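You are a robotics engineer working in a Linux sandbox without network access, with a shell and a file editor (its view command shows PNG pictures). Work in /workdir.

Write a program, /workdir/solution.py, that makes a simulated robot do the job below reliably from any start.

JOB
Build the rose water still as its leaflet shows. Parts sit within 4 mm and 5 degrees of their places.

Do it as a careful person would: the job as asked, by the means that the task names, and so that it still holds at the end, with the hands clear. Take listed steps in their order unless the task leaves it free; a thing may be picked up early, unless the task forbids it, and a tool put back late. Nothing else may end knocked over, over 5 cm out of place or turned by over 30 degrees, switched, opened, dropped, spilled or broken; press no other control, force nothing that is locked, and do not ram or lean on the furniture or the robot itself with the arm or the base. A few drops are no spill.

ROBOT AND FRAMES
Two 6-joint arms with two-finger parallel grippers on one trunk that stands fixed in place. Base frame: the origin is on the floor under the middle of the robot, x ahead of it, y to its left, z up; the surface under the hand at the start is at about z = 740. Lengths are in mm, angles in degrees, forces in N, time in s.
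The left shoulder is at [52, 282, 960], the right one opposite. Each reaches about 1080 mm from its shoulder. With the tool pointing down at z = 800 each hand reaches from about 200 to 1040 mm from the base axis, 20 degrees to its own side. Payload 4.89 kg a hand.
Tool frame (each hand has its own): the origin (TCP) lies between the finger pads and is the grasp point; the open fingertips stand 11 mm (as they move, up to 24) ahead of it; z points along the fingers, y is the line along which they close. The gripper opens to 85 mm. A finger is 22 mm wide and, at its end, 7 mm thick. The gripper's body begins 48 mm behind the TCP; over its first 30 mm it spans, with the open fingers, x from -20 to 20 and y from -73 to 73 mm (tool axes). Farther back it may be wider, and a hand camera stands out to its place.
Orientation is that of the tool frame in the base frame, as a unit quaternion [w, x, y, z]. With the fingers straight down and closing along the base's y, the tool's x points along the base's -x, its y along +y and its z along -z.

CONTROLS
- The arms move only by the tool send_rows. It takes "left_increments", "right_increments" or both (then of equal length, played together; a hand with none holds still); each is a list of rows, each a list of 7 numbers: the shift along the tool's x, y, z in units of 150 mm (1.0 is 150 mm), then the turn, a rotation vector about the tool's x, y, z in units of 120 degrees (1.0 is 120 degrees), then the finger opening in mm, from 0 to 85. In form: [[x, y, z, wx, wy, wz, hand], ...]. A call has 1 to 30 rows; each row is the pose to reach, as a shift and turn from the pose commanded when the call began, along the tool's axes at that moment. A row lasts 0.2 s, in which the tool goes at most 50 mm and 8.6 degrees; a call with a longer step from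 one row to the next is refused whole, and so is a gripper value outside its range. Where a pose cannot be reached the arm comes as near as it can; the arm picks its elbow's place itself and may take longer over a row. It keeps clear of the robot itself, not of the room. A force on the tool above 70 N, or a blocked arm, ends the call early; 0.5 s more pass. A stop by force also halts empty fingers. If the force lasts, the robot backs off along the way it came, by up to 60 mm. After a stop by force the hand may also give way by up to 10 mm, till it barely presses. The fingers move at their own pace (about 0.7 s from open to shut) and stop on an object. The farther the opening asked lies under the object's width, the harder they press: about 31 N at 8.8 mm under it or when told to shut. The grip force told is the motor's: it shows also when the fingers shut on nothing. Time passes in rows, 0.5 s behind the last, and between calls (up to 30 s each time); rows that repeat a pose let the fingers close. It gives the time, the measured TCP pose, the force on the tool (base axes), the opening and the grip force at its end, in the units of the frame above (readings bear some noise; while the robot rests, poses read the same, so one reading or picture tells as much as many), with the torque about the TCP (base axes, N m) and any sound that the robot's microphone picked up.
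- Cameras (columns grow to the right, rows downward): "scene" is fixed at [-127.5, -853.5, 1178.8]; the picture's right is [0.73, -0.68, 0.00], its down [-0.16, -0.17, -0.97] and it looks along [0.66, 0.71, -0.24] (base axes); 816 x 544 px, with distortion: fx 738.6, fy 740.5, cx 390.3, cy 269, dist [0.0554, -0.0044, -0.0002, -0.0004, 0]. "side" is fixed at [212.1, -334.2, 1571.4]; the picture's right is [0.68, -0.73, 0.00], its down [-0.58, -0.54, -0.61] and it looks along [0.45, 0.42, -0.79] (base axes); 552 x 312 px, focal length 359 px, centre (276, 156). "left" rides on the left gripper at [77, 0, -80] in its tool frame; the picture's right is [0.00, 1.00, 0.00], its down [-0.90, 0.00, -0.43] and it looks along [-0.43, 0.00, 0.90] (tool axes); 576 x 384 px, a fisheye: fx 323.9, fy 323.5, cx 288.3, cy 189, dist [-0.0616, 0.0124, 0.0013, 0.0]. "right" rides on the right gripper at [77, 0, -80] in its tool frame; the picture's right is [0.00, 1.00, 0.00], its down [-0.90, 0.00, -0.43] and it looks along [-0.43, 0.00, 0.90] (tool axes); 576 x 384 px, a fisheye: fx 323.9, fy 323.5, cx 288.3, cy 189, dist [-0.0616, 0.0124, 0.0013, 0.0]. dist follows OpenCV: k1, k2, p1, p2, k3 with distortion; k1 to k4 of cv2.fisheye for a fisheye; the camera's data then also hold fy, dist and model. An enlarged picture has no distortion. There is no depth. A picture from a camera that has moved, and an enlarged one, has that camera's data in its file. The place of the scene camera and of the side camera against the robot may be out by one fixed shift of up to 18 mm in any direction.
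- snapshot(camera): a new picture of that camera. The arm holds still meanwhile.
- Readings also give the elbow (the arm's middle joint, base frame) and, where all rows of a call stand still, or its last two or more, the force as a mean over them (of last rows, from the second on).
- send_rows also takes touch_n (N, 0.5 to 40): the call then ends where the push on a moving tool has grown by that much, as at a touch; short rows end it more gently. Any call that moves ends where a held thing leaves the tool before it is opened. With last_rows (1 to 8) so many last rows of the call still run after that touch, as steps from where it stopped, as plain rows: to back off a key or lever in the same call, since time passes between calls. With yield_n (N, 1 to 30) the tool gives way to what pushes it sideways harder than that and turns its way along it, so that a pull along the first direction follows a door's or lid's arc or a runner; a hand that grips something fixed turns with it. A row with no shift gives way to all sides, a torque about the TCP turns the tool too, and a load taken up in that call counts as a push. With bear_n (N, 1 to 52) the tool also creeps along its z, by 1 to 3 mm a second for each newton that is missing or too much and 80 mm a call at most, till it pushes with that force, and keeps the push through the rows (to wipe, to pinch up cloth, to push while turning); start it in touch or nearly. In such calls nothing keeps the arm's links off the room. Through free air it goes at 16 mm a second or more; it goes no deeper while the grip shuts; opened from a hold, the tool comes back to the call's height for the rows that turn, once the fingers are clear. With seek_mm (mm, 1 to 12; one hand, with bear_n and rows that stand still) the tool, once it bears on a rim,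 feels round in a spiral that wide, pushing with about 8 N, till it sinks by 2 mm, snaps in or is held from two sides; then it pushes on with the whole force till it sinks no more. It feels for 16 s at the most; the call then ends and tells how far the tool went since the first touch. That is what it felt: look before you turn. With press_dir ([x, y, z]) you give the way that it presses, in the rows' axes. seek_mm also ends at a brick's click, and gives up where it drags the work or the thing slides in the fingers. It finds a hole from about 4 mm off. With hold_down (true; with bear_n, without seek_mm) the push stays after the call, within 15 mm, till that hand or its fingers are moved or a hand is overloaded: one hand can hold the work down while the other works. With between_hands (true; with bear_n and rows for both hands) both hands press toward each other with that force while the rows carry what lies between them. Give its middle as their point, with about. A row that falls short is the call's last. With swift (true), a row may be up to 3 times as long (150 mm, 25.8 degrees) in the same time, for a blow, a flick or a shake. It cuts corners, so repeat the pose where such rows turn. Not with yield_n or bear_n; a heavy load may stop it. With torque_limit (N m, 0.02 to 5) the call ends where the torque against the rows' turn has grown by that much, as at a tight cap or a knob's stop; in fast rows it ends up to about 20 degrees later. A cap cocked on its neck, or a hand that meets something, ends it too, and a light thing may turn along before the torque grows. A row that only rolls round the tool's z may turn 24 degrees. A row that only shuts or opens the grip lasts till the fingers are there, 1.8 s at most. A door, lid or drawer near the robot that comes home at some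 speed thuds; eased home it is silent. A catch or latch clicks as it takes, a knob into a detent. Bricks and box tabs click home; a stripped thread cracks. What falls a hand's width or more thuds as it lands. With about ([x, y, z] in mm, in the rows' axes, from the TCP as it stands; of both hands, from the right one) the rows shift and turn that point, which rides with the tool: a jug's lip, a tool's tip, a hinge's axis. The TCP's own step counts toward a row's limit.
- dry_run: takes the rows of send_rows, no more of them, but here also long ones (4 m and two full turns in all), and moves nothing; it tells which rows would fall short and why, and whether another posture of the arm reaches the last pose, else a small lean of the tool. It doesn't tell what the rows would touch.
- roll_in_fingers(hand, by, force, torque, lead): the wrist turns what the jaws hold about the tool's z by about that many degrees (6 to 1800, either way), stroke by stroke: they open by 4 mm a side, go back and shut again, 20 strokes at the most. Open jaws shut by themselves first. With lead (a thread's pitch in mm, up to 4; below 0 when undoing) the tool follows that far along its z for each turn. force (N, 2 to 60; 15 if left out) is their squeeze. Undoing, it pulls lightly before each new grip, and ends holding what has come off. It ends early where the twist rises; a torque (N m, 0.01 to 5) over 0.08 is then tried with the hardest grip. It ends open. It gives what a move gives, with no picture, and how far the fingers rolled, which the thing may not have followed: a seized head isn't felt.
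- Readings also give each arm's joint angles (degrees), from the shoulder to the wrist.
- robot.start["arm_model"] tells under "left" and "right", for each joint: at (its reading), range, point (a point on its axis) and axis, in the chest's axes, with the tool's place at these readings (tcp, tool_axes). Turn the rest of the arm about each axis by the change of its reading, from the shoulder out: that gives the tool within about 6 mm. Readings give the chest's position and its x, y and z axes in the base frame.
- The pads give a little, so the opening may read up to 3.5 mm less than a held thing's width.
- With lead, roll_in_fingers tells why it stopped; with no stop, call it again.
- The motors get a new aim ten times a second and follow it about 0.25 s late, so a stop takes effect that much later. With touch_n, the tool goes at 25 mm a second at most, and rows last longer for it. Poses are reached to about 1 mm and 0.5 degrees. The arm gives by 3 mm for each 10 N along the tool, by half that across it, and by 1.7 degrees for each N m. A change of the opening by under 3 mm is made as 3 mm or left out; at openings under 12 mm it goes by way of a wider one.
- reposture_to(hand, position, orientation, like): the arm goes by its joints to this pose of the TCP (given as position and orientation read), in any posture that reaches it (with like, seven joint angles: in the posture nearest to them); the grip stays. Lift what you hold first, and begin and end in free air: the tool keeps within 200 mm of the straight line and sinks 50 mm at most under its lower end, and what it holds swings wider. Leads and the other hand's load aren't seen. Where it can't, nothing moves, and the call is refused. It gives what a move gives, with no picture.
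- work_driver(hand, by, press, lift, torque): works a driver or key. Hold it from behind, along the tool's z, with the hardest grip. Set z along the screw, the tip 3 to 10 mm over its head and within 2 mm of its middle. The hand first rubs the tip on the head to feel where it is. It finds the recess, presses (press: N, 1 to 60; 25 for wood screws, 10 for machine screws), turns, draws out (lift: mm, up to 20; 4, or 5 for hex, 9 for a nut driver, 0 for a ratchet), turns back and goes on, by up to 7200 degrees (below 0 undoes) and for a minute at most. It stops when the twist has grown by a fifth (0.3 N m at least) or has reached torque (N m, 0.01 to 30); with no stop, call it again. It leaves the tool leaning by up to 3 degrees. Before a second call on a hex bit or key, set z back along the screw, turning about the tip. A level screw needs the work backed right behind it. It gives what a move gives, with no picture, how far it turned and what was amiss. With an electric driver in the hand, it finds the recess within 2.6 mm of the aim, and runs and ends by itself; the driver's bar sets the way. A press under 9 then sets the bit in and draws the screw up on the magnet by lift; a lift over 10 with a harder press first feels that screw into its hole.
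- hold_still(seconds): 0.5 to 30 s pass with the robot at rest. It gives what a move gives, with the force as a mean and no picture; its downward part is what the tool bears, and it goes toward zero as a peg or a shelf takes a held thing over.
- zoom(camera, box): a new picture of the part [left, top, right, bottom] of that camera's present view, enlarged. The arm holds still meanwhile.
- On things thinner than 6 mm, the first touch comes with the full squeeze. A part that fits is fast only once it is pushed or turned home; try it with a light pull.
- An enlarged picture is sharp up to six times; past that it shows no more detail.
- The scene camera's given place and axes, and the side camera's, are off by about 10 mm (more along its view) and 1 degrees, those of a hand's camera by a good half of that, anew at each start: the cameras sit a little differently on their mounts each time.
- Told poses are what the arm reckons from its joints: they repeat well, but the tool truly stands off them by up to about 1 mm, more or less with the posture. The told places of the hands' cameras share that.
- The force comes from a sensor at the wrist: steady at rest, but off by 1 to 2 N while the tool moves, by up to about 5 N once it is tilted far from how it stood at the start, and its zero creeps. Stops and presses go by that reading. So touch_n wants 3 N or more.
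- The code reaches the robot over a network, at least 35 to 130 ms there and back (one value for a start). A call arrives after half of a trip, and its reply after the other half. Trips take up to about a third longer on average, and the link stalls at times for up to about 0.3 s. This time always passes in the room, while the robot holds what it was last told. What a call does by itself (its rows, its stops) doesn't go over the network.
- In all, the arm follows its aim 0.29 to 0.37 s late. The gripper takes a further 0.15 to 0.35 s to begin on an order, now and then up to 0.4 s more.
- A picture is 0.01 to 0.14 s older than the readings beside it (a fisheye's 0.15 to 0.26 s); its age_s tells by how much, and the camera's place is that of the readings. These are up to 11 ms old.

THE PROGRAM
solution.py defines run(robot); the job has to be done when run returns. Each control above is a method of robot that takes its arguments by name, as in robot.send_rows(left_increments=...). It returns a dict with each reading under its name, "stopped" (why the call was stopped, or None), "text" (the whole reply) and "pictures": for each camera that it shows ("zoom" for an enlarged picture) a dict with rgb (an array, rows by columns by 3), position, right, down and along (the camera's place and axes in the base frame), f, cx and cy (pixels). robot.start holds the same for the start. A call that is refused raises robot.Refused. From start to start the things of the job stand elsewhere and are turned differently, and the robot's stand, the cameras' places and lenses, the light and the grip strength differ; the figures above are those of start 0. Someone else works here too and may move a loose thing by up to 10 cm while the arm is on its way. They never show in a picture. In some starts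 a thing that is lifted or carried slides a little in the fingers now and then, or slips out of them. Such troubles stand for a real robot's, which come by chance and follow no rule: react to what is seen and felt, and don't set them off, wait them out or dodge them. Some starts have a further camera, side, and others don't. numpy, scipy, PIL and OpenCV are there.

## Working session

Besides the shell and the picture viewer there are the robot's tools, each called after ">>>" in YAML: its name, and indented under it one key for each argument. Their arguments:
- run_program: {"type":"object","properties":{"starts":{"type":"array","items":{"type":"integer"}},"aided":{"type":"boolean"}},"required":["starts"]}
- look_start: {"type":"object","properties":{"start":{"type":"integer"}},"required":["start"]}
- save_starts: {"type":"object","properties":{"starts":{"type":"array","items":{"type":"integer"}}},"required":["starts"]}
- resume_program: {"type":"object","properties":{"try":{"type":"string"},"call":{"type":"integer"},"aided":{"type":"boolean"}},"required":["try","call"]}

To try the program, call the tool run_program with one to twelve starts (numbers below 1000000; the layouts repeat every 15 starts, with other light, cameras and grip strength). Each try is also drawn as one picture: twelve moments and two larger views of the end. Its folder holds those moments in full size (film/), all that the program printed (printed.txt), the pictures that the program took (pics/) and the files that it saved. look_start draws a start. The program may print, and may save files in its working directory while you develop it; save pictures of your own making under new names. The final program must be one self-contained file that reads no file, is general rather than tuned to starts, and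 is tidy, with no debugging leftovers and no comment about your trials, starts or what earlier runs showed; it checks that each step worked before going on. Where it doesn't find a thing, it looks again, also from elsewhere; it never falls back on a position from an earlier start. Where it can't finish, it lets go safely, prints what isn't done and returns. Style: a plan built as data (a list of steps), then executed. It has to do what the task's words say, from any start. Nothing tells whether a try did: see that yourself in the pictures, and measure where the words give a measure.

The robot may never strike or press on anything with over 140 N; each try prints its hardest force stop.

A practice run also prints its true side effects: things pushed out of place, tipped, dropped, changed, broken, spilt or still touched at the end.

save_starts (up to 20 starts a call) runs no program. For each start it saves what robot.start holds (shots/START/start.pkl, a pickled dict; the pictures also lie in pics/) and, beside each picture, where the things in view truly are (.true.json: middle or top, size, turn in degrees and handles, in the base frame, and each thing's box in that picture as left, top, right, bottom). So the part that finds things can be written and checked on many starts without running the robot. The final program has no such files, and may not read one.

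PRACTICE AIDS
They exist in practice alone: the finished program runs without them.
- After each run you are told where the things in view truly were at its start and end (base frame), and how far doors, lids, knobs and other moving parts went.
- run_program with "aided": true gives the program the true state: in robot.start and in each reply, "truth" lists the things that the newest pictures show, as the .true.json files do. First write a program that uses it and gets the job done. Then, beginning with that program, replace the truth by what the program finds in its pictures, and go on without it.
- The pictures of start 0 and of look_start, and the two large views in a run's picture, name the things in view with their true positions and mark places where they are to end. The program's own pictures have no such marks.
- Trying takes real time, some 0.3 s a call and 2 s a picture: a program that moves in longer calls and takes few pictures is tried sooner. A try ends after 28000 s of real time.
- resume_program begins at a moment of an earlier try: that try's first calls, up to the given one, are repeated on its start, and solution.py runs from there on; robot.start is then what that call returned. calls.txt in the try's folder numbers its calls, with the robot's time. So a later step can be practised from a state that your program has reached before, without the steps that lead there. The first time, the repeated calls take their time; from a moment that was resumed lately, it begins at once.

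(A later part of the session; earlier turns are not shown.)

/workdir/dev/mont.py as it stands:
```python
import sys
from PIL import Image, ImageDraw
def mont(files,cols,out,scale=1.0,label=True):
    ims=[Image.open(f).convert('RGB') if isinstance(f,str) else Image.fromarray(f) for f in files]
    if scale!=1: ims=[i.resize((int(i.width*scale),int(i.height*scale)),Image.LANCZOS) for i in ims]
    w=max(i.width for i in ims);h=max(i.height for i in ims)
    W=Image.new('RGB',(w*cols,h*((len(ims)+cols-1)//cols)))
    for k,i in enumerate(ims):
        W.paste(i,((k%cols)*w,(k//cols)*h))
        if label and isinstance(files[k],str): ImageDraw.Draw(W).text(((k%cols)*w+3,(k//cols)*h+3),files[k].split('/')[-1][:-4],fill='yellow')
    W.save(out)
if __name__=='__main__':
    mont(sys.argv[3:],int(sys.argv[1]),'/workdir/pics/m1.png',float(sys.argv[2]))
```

```bash
cd /workdir && cut -c1-150 runs/010_start0/printed.txt | head -100
```

```text
[  75]    found base 0.37/0.11 at [745.3  97.6 740. ] err [-1.7 -3.4  1. ]
[  75]    found shelf 0.64/0.04 at [ 628.8 -132.3  751.2] err [-0.2 -0.3 -0.8]
[  75]    found dome 0.52/0.22 at [678.2 300.9 739.2] err [ 1.2 -0.1 -0.8]
[  75]    found cup 0.50/0.02 at [542.2 -21.4 739.2] err [ 0.2 -0.4 -0.8]
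[  75]    found boiler 0.49/0.12 at [560.3 335.6 739.2] err [ 1.3 -0.4 -0.3]
[  75]    found neck 0.45/0.20 at [862.8 370.  789.2] err [ 0.8  0.  -0.8]
[  75]    found column 0.45/0.21 at [689.  404.  739.2] err [ 1.   0.  -0.8]
[  75]    found coil 0.42/0.10 at [ 889.  -134.5  761.2] err [-0.  -0.5 -0.8]
[  75]    found funnel 0.37/0.22 at [ 628.6 -248.8  739.2] err [-0.4 -0.8 -0.8]
[  75]    found leaflet 0.36/0.18 at [1046.7  121.5  739.2] err [ 1.9 -0.5 -0.4]
[  75]    found thermometer 0.32/0.21 at [824.6 -90.  740.7] err [ 0.5 -0.5 -0.9]
[  75]    found flask 0.30/0.13 at [902.7 134.5 739.2] err [-0.3  0.5 -0.3]
[  75]    found basket 0.22/0.08 at [565.1 150.4 739.9] err [ 1.1 -0.6 -0.1]
[  75] surveyed: table 739.9 missing [] clutter 10068
[  75] PICK boiler left cost 0.0 tilt 0 call 42 real 99
[ 109]    fit001 sight_part  boiler sup 0.54*/0.54 n318 d[0.2 0.1 0. ] a0.0 err [ 1.6 -0.2  0.4]
[ 118]    fit002 sight_part  boiler sup 0.58*/0.58 n292 d[-0.4  0.1  0. ] a0.0 err [ 1.2 -0.   0.4]
[ 123]    held width 56.9 force [-0.6 -0.2 -2.7]
[ 130]    fit003 sight_load  boiler sup 0.68*/0.68/0.68 n275 d[0.1 0.  0.6] a0.2 err [ 0.2 -0.2  0.5]
[ 130]    fit004 sight_seats base   sup 0.51*/0.51 n503 d[0.1 0.3 0. ] a0.0 err [ 0.5 -0.5  0.9]
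[ 138]    lower: 0.7 above, force [-0.3 -0.6  0.8] stopped in row 14 (left hand): the force on the tool changed by as much as was asked; the commanded
[ 144]    fit005 confirm     boiler sup 0.82*/0.82 n309 d[0.2 0.4 1.1] a0.2 err [0.6 0.5 0.5]
[ 144] PICK flask left cost 0.7 tilt 15 call 64 real 153
[ 151]    fit006 sight_part  flask  sup 0.56*/0.56 n270 d[ 0.4 -0.1  0. ] a0.0 err [0.7 0.2 0.4]
[ 160]    fit007 sight_part  flask  sup 0.56*/0.56 n271 d[0.4 0.2 0. ] a0.0 err [1.1 0.4 0.4]
[ 164]    held width 20.8 force [-0.5 -0.8 -0.2]
[ 171]    fit008 sight_load  flask  sup 0.56*/0.57/0.56 n226 d[-0.5 -0.2  0.2] a0.2 err [ 1.   0.6 -0.2]
[ 171]    fit009 sight_seats base   sup 0.56*/0.56 n307 d[0.  0.4 0. ] a0.1 err [ 0.5 -0.1  0.9]
[ 180]    lower: -0.0 above, force [-1.5  0.1  7.3] None call 81
[ 189]    fit010 confirm     flask  sup 0.55*/0.53 n228 d[-0.  -0.1  0.6] a0.2 err [ 0.8  0.3 -0. ]
[ 189] PICK column left cost 0.0 tilt 0 call 86 real 203
[ 198]    fit011 sight_part  column sup 0.55*/0.54 n231 d[-0.2  0.6  0. ] a0.0 err [ 0.9  0.6 -0.1]
[ 207]    fit012 sight_part  column sup 0.50*/0.50 n217 d[-0.1 -0.1  0. ] a0.0 err [ 0.8  0.5 -0.1]
[ 211]    held width 56.9 force [-0.5 -0.2 -0.9]
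[ 218]    fit013 sight_load  column sup 0.57*/0.57/0.56 n214 d[-0.5  0.5 -0. ] a0.2 err [0.8 0.4 0.6]
[ 218]    fit014 sight_seats base   sup 0.48*/0.48 n1038 d[ 0.  -0.2  0. ] a0.1 err [ 0.5 -0.3  0.9]
[ 225]    lower: 0.3 above, force [-0.3  0.1  1.2] stopped in row 14 (left hand): the force on the tool changed by as much as was asked; the commanded
[ 232]    fit015 confirm     column sup 0.61/0.66* n230 d[-0.5  0.2  1.4] a1.2 err [-0.7 -0.4  1.3]
[ 232] PICK funnel right cost 0.2 tilt 0 call 108 real 251
[ 246]    fit016 sight_part  funnel sup 0.75*/0.75 n117 d[-0.5  0.3  0. ] a0.0 err [-0.2 -0.2 -0.1]
[ 255]    fit017 sight_part  funnel sup 0.71*/0.71 n122 d[-0.4 -0.2 -0. ] a0.0 err [-0.5 -0.3 -0.1]
[ 260]    held width 34.0 force [-0.5  0.3 -0.2]
[ 268]    fit018 sight_load  funnel sup 0.76*/0.76/0.77 n116 d[0.7 0.6 0.4] a0.1 err [ 0.   0.2 -0.3]
[ 268]    fit019 sight_seats base   sup 0.48*/0.47 n414 d[-0.9  0.3 -0. ] a0.1 err [-0.3  0.   0.9]
[ 277]    lower: -0.1 above, force [-0.4  0.8  8.4] None call 129
[ 285]    fit020 confirm     funnel sup 0.77*/0.78 n116 d[ 0.9 -0.4  0.2] a0.1 err [-0.   0.2  0. ]
[ 285] PICK basket left cost 0.6 tilt 0 call 134 real 309
[ 301]    fit021 sight_part  basket sup 0.71*/0.71 n177 d[0.6 0.4 0. ] a0.0 err [ 1.6 -0.2 -0.1]
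[ 309]    fit022 sight_part  basket sup 0.71*/0.71 n147 d[-0.1 -0.   0. ] a0.0 err [ 1.5 -0.2 -0.1]
[ 313]    held width 13.9 force [-0.5  0.  -0.9]
[ 320]    fit023 sight_load  basket sup 0.76*/0.77/0.77 n127 d[-0.5  0.4  0.1] a0.3 err [ 0.5 -0.3  0.3]
[ 320]    fit024 sight_seats base   sup 0.50*/0.50 n988 d[ 1.2 -0.4  0. ] a0.1 err [ 0.9 -0.4  0.9]
[ 332]    lower: -2.7 above, force [ 0.  -0.4  3.7] None call 153
[ 339]    fit025 confirm     basket sup 0.86/0.90* n130 d[-0.1  0.3 -1.8] a0.1 err [ 0.3 -0.1  1.1]
[ 339] PICK dome left cost 0.0 tilt 0 call 157 real 363
[ 347]    fit026 sight_part  dome   sup 0.71*/0.70 n159 d[0.4 0.4 0. ] a0.0 err [ 1.5  0.  -0.1]
[ 356]    fit027 sight_part  dome   sup 0.69*/0.69 n139 d[-0.2 -0.1  0. ] a0.0 err [ 1.4 -0.1 -0.1]
[ 361]    held width 22.8 force [-0.2  0.  -0.7]
[ 367]    fit028 sight_load  dome   sup 0.73*/0.75/0.75 n117 d[-0.3  0.1  0.3] a0.2 err [0.2 0.3 0.7]
[ 367]    fit029 sight_seats base   sup 0.49*/0.49 n1191 d[-0.2  0.1  0. ] a0.1 err [ 0.8 -0.3  0.9]
[ 377]    lower: 0.6 above, force [-0.1 -0.3  1. ] stopped in row 22 (left hand): the force on the tool changed by as much as was asked; the commanded
[ 383]    fit030 confirm     dome   sup 0.72*/0.71 n156 d[0.3 0.2 0.3] a0.2 err [ 0.6 -0.2  0.2]
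[ 383] PICK shelf right cost 0.4 tilt 0 call 179 real 412
[ 399]    fit031 sight_part  shelf  sup 0.66*/0.66 n148 d[-0.6  0.  -0. ] a0.0 err [-0.5 -0.1 -0.1]
[ 407]    fit032 sight_part  shelf  sup 0.56*/0.56 n148 d[ 0.   0.4 -0. ] a0.0 err [-0.5  0.3 -0.1]
[ 412]    held width 54.0 force [-1.   0.7 -0.7]
[ 419]    fit033 sight_load  shelf  sup 0.65*/0.67/0.67 n143 d[-0.2  0.3 -0.8] a0.1 err [-0.2  0.6 -0.1]
[ 419]    fit034 sight_seats base   sup 0.55*/0.55 n899 d[-0.3  0.2 -0. ] a0.0 err [ 0.5 -0.1  0.9]
[ 429]    lower: -0.5 above, force [-1.6 -0.2  5.9] None call 200
[ 438]    fit035 confirm     shelf  sup 0.68*/0.69 n139 d[-0.1  0.  -0.5] a0.0 err [-0.3  0.5 -0.6]
[ 438] PICK cup left cost 0.2 tilt 0 call 205 real 472
[ 456]    fit036 sight_part  cup    sup 0.57*/0.57 n171 d[0.5 0.1 0. ] a0.0 err [ 0.9 -0.2 -0.1]
[ 464]    fit037 sight_part  cup    sup 0.61*/0.61 n171 d[-0.2  0.   0. ] a0.0 err [ 0.7 -0.1 -0.1]
[ 468]    held width 56.9 force [-0.3  0.  -1. ]
[ 476]    fit038 sight_load  cup    sup 0.81*/0.82/0.82 n166 d[-0.1  0.   0.2] a0.3 err [ 0.8 -0.1  0.5]
[ 476]    fit039 sight_seats base   sup 0.53*/0.53 n460 d[ 0.6 -0.4 -0. ] a0.1 err [ 1.1 -0.5  0.9]
[ 484]    lower: -0.1 above, force [-0.5  0.2  1.1] stopped in row 15 (left hand): the force on the tool changed by as much as was asked; the commande
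[ 490]    fit040 confirm     cup    sup 0.81*/0.81 n170 d[ 0.2 -0.2  0.2] a0.2 err [ 0.7 -0.1  1.1]
[ 490] PICK coil right cost 2.1 tilt 15 call 229 real 531
[ 507]    fit041 sight_part  coil   sup 0.81*/0.81 n107 d[-0.2  0.7  0. ] a0.0 err [-0.1  0.3 -0.1]
[ 516]    fit042 sight_part  coil   sup 0.84*/0.84 n103 d[-0.7  0.  -0. ] a0.0 err [-0.9  0.4 -0.1]
[ 522]    held width 22.8 force [-1.4  1.  -0.4]
[ 528]    fit043 sight_load  coil   sup 0.77*/0.77/0.77 n94 d[0.6 0.3 0.4] a0.5 err [ 0.4  0.6 -0.5]
[ 528]    fit044 sight_seats base   sup 0.58*/0.58 n280 d[-0.5  0.1 -0. ] a0.1 err [ 0.5 -0.3  0.9]
[ 536]    lower: 14.0 above, force [-1.   1.5  1.8] stopped in row 22 (right hand): the force on the tool changed by as much as was asked; the command
Setback: the coil did not go home.
[ 542]    fit045 sight_load  coil   sup 0.70*/0.71/0.71 n93 d[-0.5 -0.2 -0.1] a0.5 err [-0.  -0.3 -0.3]
[ 542]    fit046 sight_seats base   sup 0.35*/0.35 n371 d[ 0.7  0.5 -0. ] a0.5 err [1.2 0.1 0.9]
[ 549]    lower: 19.6 above, force [-2.2  1.2  1.2] stopped in row 20 (right hand): the force on the tool changed by as much as was asked; the command
Setback: the coil did not go home.
[ 555]    fit047 sight_load  coil   sup 0.64*/0.66/0.66 n93 d[-0.3 -0.1  0.2] a0.6 err [-0.2  0.2  0.4]
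[ 555]    fit048 sight_seats base   sup 0.28*/0.28 n274 d[-0.1 -0.1 -0. ] a0.0 err [ 1.1 -0.   0.9]
[ 562]    lower: 19.2 above, force [-2.1  0.7  1.4] stopped in row 19 (right hand): the force on the tool changed by as much as was asked; the command
Setback: the coil did not go home.
[ 568]    fit049 sight_load  coil   sup 0.69*/0.70/0.67 n93 d[-0.2  0.  -0.2] a0.2 err [-0.7  0.1 -0.4]
[ 568]    fit050 sight_seats base   sup 0.37*/0.38 n379 d[-0.   0.2 -0. ] a0.1 err [1.1 0.2 0.9]
[ 576]    lower: 19.1 above, force [-2.   0.5  0.7] stopped in row 20 (right hand): the force on the tool changed by as much as was asked; the command
Setback: the coil did not go home.
[ 580]    fit051 sight_load  coil   sup 0.69*/0.70/0.69 n93 d[-0.1 -0.2 -0. ] a0.2 err [-0.8  0.1 -0.2]
[ 580]    fit052 sight_seats base   sup 0.38*/0.39 n391 d[ 0.1 -0.1 -0. ] a0.1 err [1.2 0.2 0.9]
```

View /workdir/runs/010_start0/film.png

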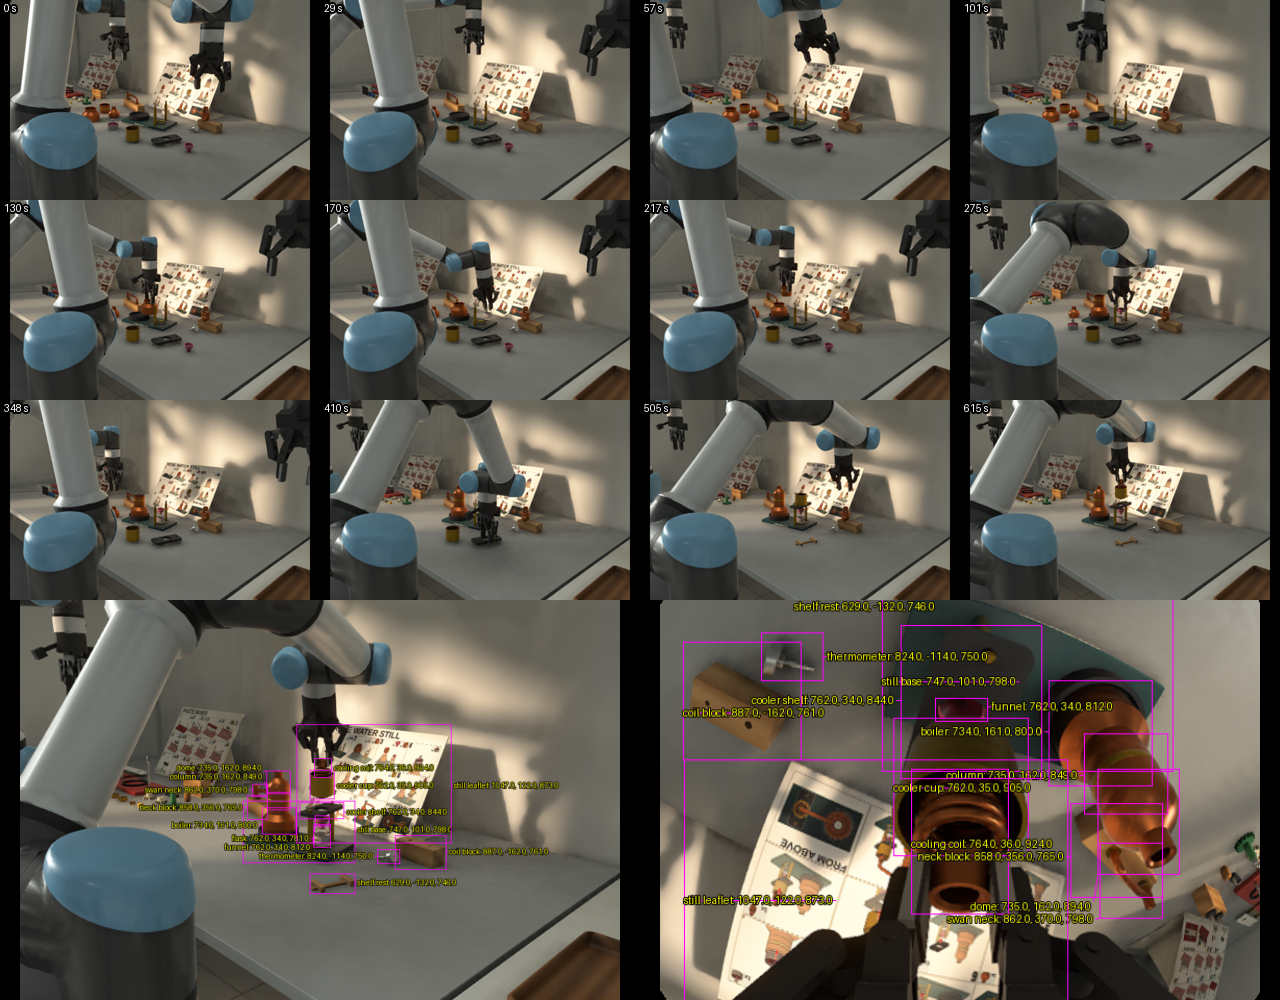

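```bash
cd /workdir && grep -n "lower: 14.0" runs/010_start0/printed.txt | sed 's/.*call/call/'; sed -n 236,250p runs/010_start0/calls.txt | cut -c1-200; ls runs/002_start4/pics runs/003_start0/pics runs/004_start0/pics runs/005_start1/pics | head -80 | tr '\n' ' '
cat > solution.py <<'E'
import numpy as np
from scipy.spatial.transform import Rotation
def run(robot):
    r=robot.hold_still(seconds=0.5); h='right'
    w,x,y,z=r[h+'_orientation']; R=Rotation.from_quat([x,y,z,w]).as_matrix(); d=R.T@[0,0,-1]/150
    print(r[h+'_position'],r[h+'_contact_force'])
    for i in range(24):
        r=robot.send_rows(right_increments=[[*(1.3*d),0,0,0,12.8]]*3)
        print(i,np.round(r[h+'_position'],1),np.round(r[h+'_contact_force'],1),r[h+'_width'],r['stopped'],[k for k in r if 'ound' in k and r[k]])
        if r[h+'_contact_force'][2]>50: break
    print(r['text'])
E
```

```text
call 249
236 507.1 s zoom
237 508.5 s send_rows
238 514.6 s send_rows
239 515.8 s hold_still
240 515.8 s zoom
241 517.0 s send_rows
242 519.1 s send_rows
243 521.5 s send_rows
244 526.6 s send_rows
245 527.8 s hold_still
246 527.9 s zoom
247 529.5 s send_rows
248 530.7 s hold_still
249 535.7 s send_rows
250 538.0 s send_rows
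runs/002_start4/pics: 000_left.json 000_left.png 000_right.json 000_right.png 000_scene.json 000_scene.png 000_side.json 000_side.png 001_zoom.json 001_zoom.png 002_zoom.json 002_zoom.png 003_zoom.json 003_zoom.png 004_zoom.json 004_zoom.png 005_zoom.json 005_zoom.png 006_zoom.json 006_zoom.png 007_zoom.json 007_zoom.png 008_zoom.json 008_zoom.png 009_zoom.json 009_zoom.png 010_zoom.json 010_zoom.png 011_zoom.json 011_zoom.png  runs/003_start0/pics: 000_left.json 000_left.png 000_right.json 000_right.png 000_scene.json 000_scene.png 000_side.json 000_side.png 002_left.json 002_left.png 003_zoom.json 003_zoom.png 004_zoom.json 004_zoom.png 005_zoom.json 005_zoom.png 006_zoom.json 006_zoom.png  runs/004_start0/pics: 000_left.json 000_left.png 000_right.json 000_right.png 000_scene.json 000_scene.png 000_side.json 000_side.png 033_right.json 033_right.png 034_zoom.json 034_zoom.png 037_right.json 037_right.png 039_right.json 039_right.png 041_right.json 041_right.png 044_right.json 044_right.png 045_zoom.json 045_zoom.png  runs/005_start1/pics: 000_left.json 000_left.png 000_right.json 
```

>>> resume_program:
  try: "010_start0"
  call: 249

```text
start 0: the program ran to its end; ended at 568 s after 25 calls; force stops 0; side effects: st coil is still touched; picture: runs/011_start0/film.png
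truly, at the start (base frame, mm): still base middle [747.0, 101.0, 798.0], turned -78.0 degrees; boiler middle [559.0, 336.0, 772.0], turned -79.0 degrees; column middle [688.0, 404.0, 764.0], turned -94.0 degrees; petal basket middle [564.0, 151.0, 765.0], turned 56.0 degrees; dome middle [677.0, 301.0, 769.0], turned -76.0 degrees; flask middle [903.0, 134.0, 767.0], turned -128.0 degrees; funnel middle [629.0, -248.0, 755.0], turned 135.0 degrees; cooler shelf middle [629.0, -132.0, 756.0], turned -107.0 degrees; cooler cup middle [542.0, -21.0, 768.0], turned -58.0 degrees; cooling coil middle [889.0, -134.0, 804.0], turned -94.0 degrees; thermometer middle [822.0, -114.0, 750.0], turned -5.0 degrees; swan neck middle [862.0, 370.0, 798.0], turned -105.0 degrees; shelf rest middle [629.0, -132.0, 746.0], turned -107.0 degrees; neck block middle [858.0, 356.0, 765.0], turned -105.0 degrees; coil block middle [887.0, -162.0, 761.0], turned -94.0 degrees; tray middle [620.0, -685.0, 754.0], turned -90.0 degrees
truly, at the end (base frame, mm): still base middle [747.0, 101.0, 798.0], turned -78.0 degrees; boiler middle [734.0, 161.0, 800.0], turned -94.0 degrees; column middle [735.0, 162.0, 849.0], turned -124.0 degrees; petal basket middle [735.0, 162.0, 861.0], turned 57.0 degrees; dome middle [735.0, 162.0, 894.0], turned -91.0 degrees; flask middle [762.0, 34.0, 781.0], turned -98.0 degrees; funnel middle [762.0, 34.0, 812.0], turned 165.0 degrees; cooler shelf middle [762.0, 34.0, 844.0], turned -78.0 degrees; cooler cup middle [761.0, 34.0, 869.0], turned -43.0 degrees; cooling coil middle [762.0, 34.0, 874.0], turned -94.0 degrees; thermometer middle [824.0, -114.0, 750.0], turned -5.0 degrees; swan neck middle [862.0, 370.0, 798.0], turned -105.0 degrees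; shelf rest middle [629.0, -132.0, 746.0], turned -107.0 degrees; coil block middle [887.0, -162.0, 761.0], turned -94.0 degrees; still leaflet middle [1047.0, 122.0, 873.0], turned -91.0 degrees; neck block middle [858.0, 356.0, 765.0], turned -105.0 degrees
[757.5, 32.6, 939.2] [-0.9, 1.5, 1.0]
0 [757.5  32.6 939.2] [-1.   1.4  3.3] 22.8 None []
1 [757.5  32.6 939.2] [-1.4  1.4  5.2] 22.8 None []
2 [757.4  32.6 939.2] [-1.7  1.2  8.4] 22.8 None []
3 [757.3  32.6 939.2] [-2.   0.8  9.9] 22.8 None []
4 [757.9  33.  939.1] [-1.7  1.  12.3] 22.8 None []
5 [758.   33.1 939.1] [-1.7  1.  13.9] 22.8 None []
6 [758.3  33.1 939. ] [-1.6  1.1 15.6] 22.8 None []
7 [758.1  33.1 938.2] [-1.6  1.2 15.5] 22.8 None []
8 [758.5  33.5 936.8] [-1.9  0.8 15.8] 22.8 None []
9 [758.2  33.3 935.5] [-1.5  1.4 15.6] 22.8 None []
10 [758.4  33.3 934.3] [-1.7  2.1 16. ] 22.8 None []
11 [758.5  33.2 933.2] [-1.9  1.9 16.3] 22.8 None []
12 [758.2  33.4 933.1] [-1.   0.9 18. ] 22.8 None []
13 [758.4  33.3 933.1] [-2.1  1.5 19.6] 22.8 None []
14 [758.5  33.3 932.3] [-1.3  1.8 21.6] 22.8 None []
15 [759.   33.6 930.8] [-1.   0.8 21.3] 22.8 None []
16 [759.   33.6 926.8] [-1.2  1.5 17. ] 22.8 None []
17 [759.   33.6 926.8] [-1.6  1.2 18.3] 22.8 None []
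18 [759.3  33.5 926.7] [-1.5  1.3 21.5] 22.8 None []
19 [759.2  34.  925.9] [-1.1  0.6 22.2] 22.8 None []
20 [758.6  33.4 923.4] [-1.4  1.2 21.2] 22.8 None []
21 [758.6  33.4 923.4] [-2.9  0.3 21.8] 22.8 None []
22 [758.6  33.4 923.4] [-3.2 -0.1 24.9] 22.8 None []
23 [758.5  33.7 922.5] [-3.1  0.4 25.7] 22.8 None []
time: 568.3
left_position: [449.1, 649.8, 1099.4]
left_orientation: [0.0, -0.002, 1.0, -0.003]
left_contact_force: [0.1, -0.6, 0.0]
left_mean force: [0.38, -0.55, -0.08]
left_moment: [0.09, 0.03, -0.02]
left_width: 68.0
left_grasp_force: 0.1
left_joint angles: [-47.8, -7.7, 0.0, 103.6, 95.6, 89.8, -47.7]
left_elbow: [27.0, 372.8, 1381.1]
right_position: [758.5, 33.7, 922.5]
right_orientation: [0.133, -0.128, 0.983, 0.017]
right_contact_force: [-3.1, 0.4, 25.7]
right_mean force: [-3.05, 0.34, 25.38]
right_moment: [-0.08, -0.25, -0.05]
right_width: 22.8
right_grasp_force: 27.7
right_joint angles: [24.5, 44.3, 0.0, 65.9, 125.3, 92.5, 9.2]
right_elbow: [326.9, -291.1, 1264.0]
right joints allow a turn about the tool's z of: [160.0, -180.0]
chest position: [-0.5, -0.1, 959.9]
chest axes: [[1.0, 0.0, 0.0007], [0.0, 1.0, 0.0], [-0.0007, 0.0, 1.0]]
```

```bash
cd /workdir && rm -f pics/m1.png; python3 dev/mont.py 2 0.9 runs/003_start0/pics/00[3-6]_zoom.png; ls -la pics
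```

```text
total 1080
drwxr-xr-x 2 agent agent    4096 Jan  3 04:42 .
drwxr-xr-x 8 agent agent    4096 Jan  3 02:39 ..
-rw-r--r-- 1 agent agent 1093659 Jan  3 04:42 m1.png
```

View /workdir/pics/m1.png

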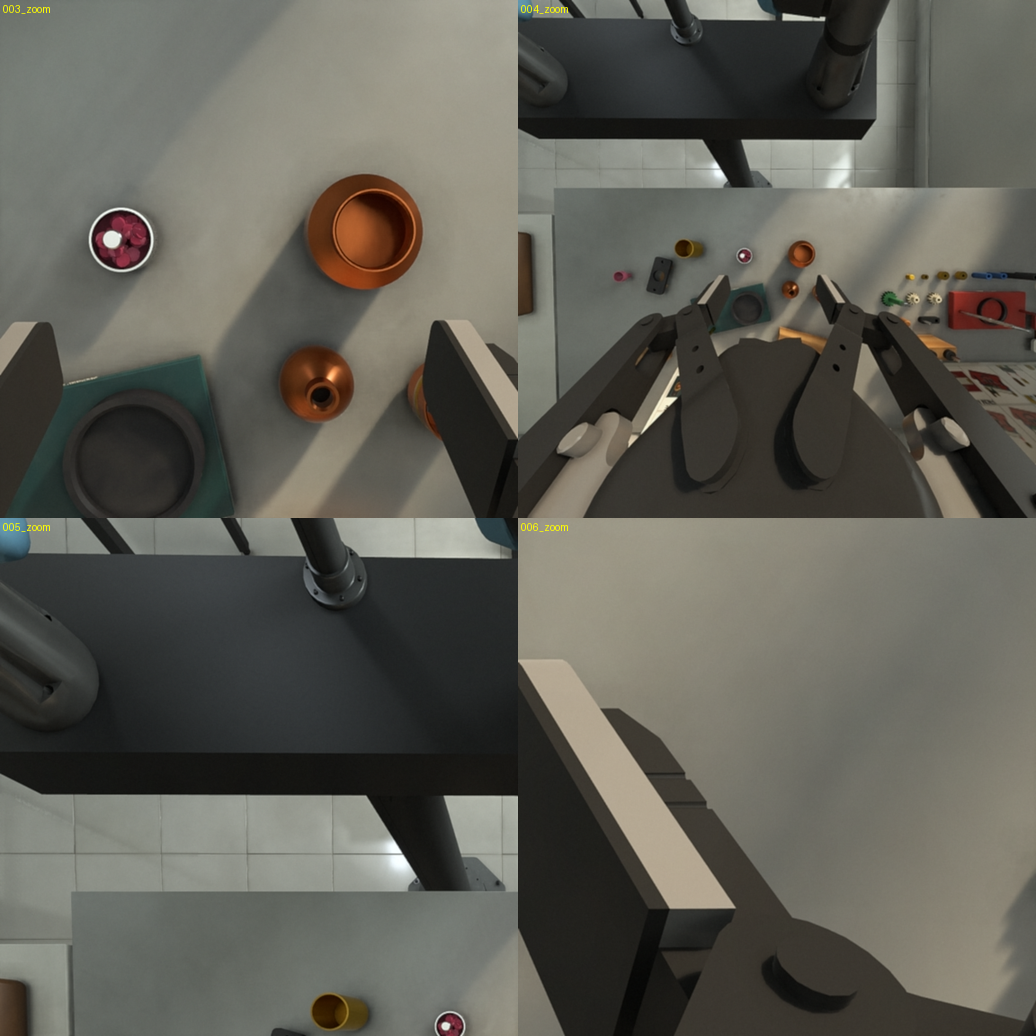

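```bash
cd /workdir && ls runs/005_start1/pics | tr '\n' ' '; rm -f pics/m1.png; python3 dev/mont.py 4 0.45 $(ls runs/005_start1/pics/*_zoom.png | head -16)
```

```text
000_left.json 000_left.png 000_right.json 000_right.png 000_scene.json 000_scene.png 000_side.json 000_side.png 004_left.json 004_left.png 005_zoom.json 005_zoom.png 007_left.json 007_left.png 008_zoom.json 008_zoom.png 011_left.json 011_left.png 012_zoom.json 012_zoom.png 015_left.json 015_left.png 016_zoom.json 016_zoom.png 020_left.json 020_left.png 021_zoom.json 021_zoom.png 024_left.json 024_left.png 025_zoom.json 025_zoom.png 027_left.json 027_left.png 028_zoom.json 028_zoom.png 031_left.json 031_left.png 032_zoom.json 032_zoom.png 034_left.json 034_left.png 035_zoom.json 035_zoom.png 038_left.json 038_left.png 039_zoom.json 039_zoom.png 042_left.json 042_left.png 043_zoom.json 043_zoom.png 045_left.json 045_left.png 046_zoom.json 046_zoom.png 049_left.json 049_left.png 050_zoom.json 050_zoom.png 052_left.json 052_left.png 053_zoom.json 053_zoom.png 056_left.json 056_left.png 057_zoom.json 057_zoom.png 059_left.json 059_left.png 060_zoom.json 060_zoom.png 063_left.json 063_left.png 064_zoom.json 064_zoom.png 066_left.json 066_left.png 067_zoom.json 067_zoom.png 070_left.json 070_left.png 071_zoom.json 071_zoom.png 073_left.json 073_left.png 074_zoom.json 074_zoom.png 077_left.json 077_left.png 078_zoom.json 078_zoom.png 081_left.json 081_left.png 082_zoom.json 082_zoom.png 084_left.json 084_left.png 085_zoom.json 085_zoom.png 088_left.json 088_left.png 089_zoom.json 089_zoom.png 091_left.json 091_left.png 092_zoom.json 092_zoom.png 095_left.json 095_left.png 096_zoom.json 096_zoom.png 098_left.json 098_left.png 099_zoom.json 099_zoom.png 102_left.json 102_left.png 103_zoom.json 103_zoom.png 105_left.json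 105_left.png 106_zoom.json 106_zoom.png 109_left.json 109_left.png 110_zoom.json 110_zoom.png 112_left.json 112_left.png 113_zoom.json 113_zoom.png 115_left.json 115_left.png 116_zoom.json 116_zoom.png 119_left.json 119_left.png 120_zoom.json 120_zoom.png 122_left.json 122_left.png 123_zoom.json 123_zoom.png 127_left.json 127_left.png 128_zoom.json 128_zoom.png 130_left.json 130_left.png 131_zoom.json 131_zoom.png 133_left.json 133_left.png 134_zoom.json 134_zoom.png 136_left.json 136_left.png 137_zoom.json 137_zoom.png 140_left.json 140_left.png 141_zoom.json 141_zoom.png 143_left.json 143_left.png 144_zoom.json 144_zoom.png 146_left.json 146_left.png 147_zoom.json 147_zoom.png 151_right.json 151_right.png 152_zoom.json 152_zoom.png 154_right.json 154_right.png 155_zoom.json 155_zoom.png 158_right.json 158_right.png 159_zoom.json 159_zoom.png 161_right.json 161_right.png 162_zoom.json 162_zoom.png 165_right.json 165_right.png 166_zoom.json 166_zoom.png 169_right.json 169_right.png 170_zoom.json 170_zoom.png 173_right.json 173_right.png 174_zoom.json 174_zoom.png 176_right.json 176_right.png 177_zoom.json 177_zoom.png 179_right.json 179_right.png 180_zoom.json 180_zoom.png 182_right.json 182_right.png 183_zoom.json 183_zoom.png 186_right.json 186_right.png 187_zoom.json 187_zoom.png 189_right.json 189_right.png 190_zoom.json 190_zoom.png 194_right.json 194_right.png 195_zoom.json 195_zoom.png 197_right.json 197_right.png 198_zoom.json 198_zoom.png 200_right.json 200_right.png 201_zoom.json 201_zoom.png 203_right.json 203_right.png 204_zoom.json 204_zoom.png 207_right.json 207_right.png 208_zoom.json 208_zoom.png 210_right.json 210_right.png 211_zoom.json 211_zoom.png 213_right.json 213_right.png 214_zoom.json 214_zoom.png 218_right.json 218_right.png 219_zoom.json 219_zoom.png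 221_right.json 221_right.png 222_zoom.json 222_zoom.png 224_right.json 224_right.png 225_zoom.json 225_zoom.png 227_right.json 227_right.png 228_zoom.json 228_zoom.png 231_right.json 231_right.png 232_zoom.json 232_zoom.png 234_right.json 234_right.png 235_zoom.json 235_zoom.png 237_right.json 237_right.png 238_zoom.json 238_zoom.png 240_right.json 240_right.png 241_zoom.json 241_zoom.png 243_right.json 243_right.png 244_zoom.json 244_zoom.png 247_right.json 247_right.png 248_zoom.json 248_zoom.png 250_right.json 250_right.png 251_zoom.json 251_zoom.png 253_right.json 253_right.png 254_zoom.json 254_zoom.png 256_right.json 256_right.png 257_zoom.json 257_zoom.png 260_right.json 260_right.png 261_zoom.json 261_zoom.png 263_right.json 263_right.png 264_zoom.json 264_zoom.png 266_right.json 266_right.png 267_zoom.json 267_zoom.png 269_right.json 269_right.png 270_zoom.json 270_zoom.png 273_right.json 273_right.png 274_zoom.json 274_zoom.png 
```

View /workdir/pics/m1.png

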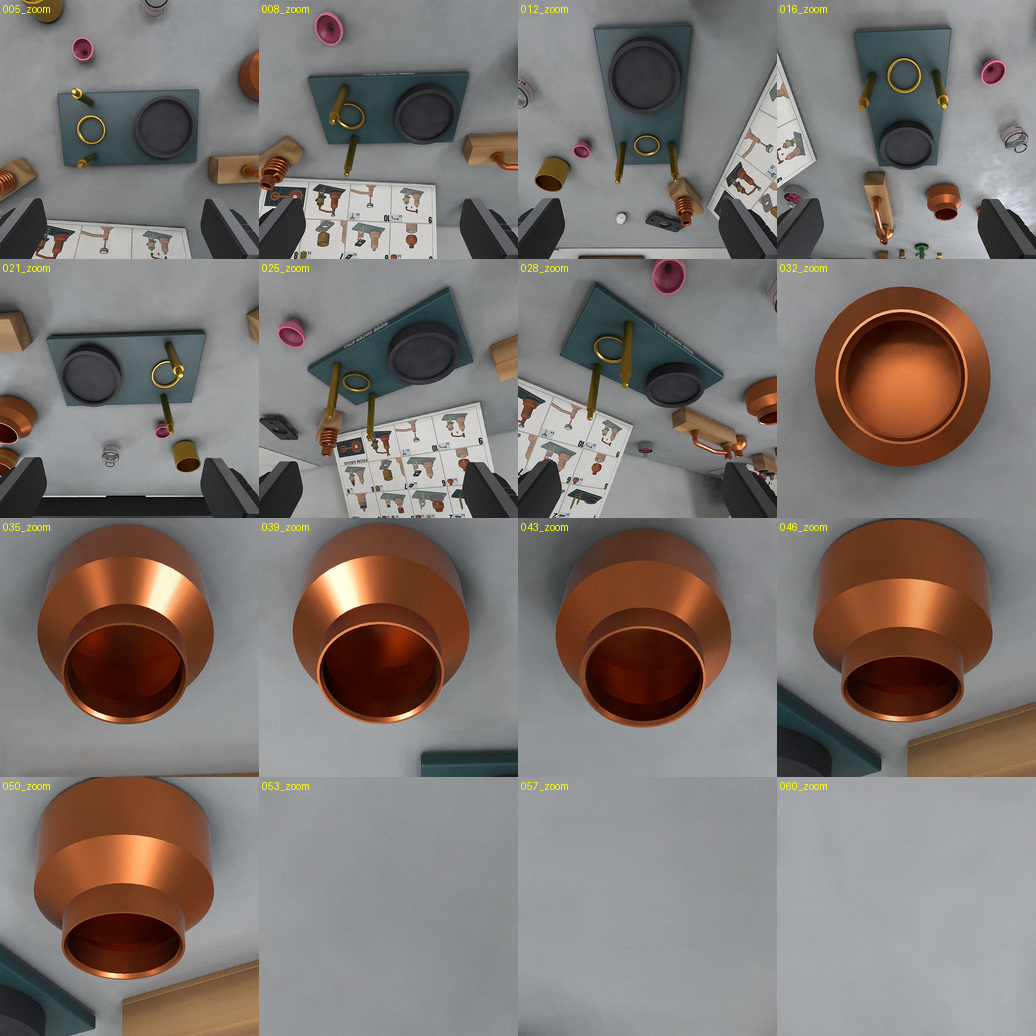

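```bash
cd /workdir && rm -f pics/m1.png; python3 dev/mont.py 2 1.0 runs/004_start0/pics/034_zoom.png runs/004_start0/pics/045_zoom.png runs/002_start4/pics/001_zoom.png  runs/002_start4/pics/002_zoom.png
```

```text
(no output)
```

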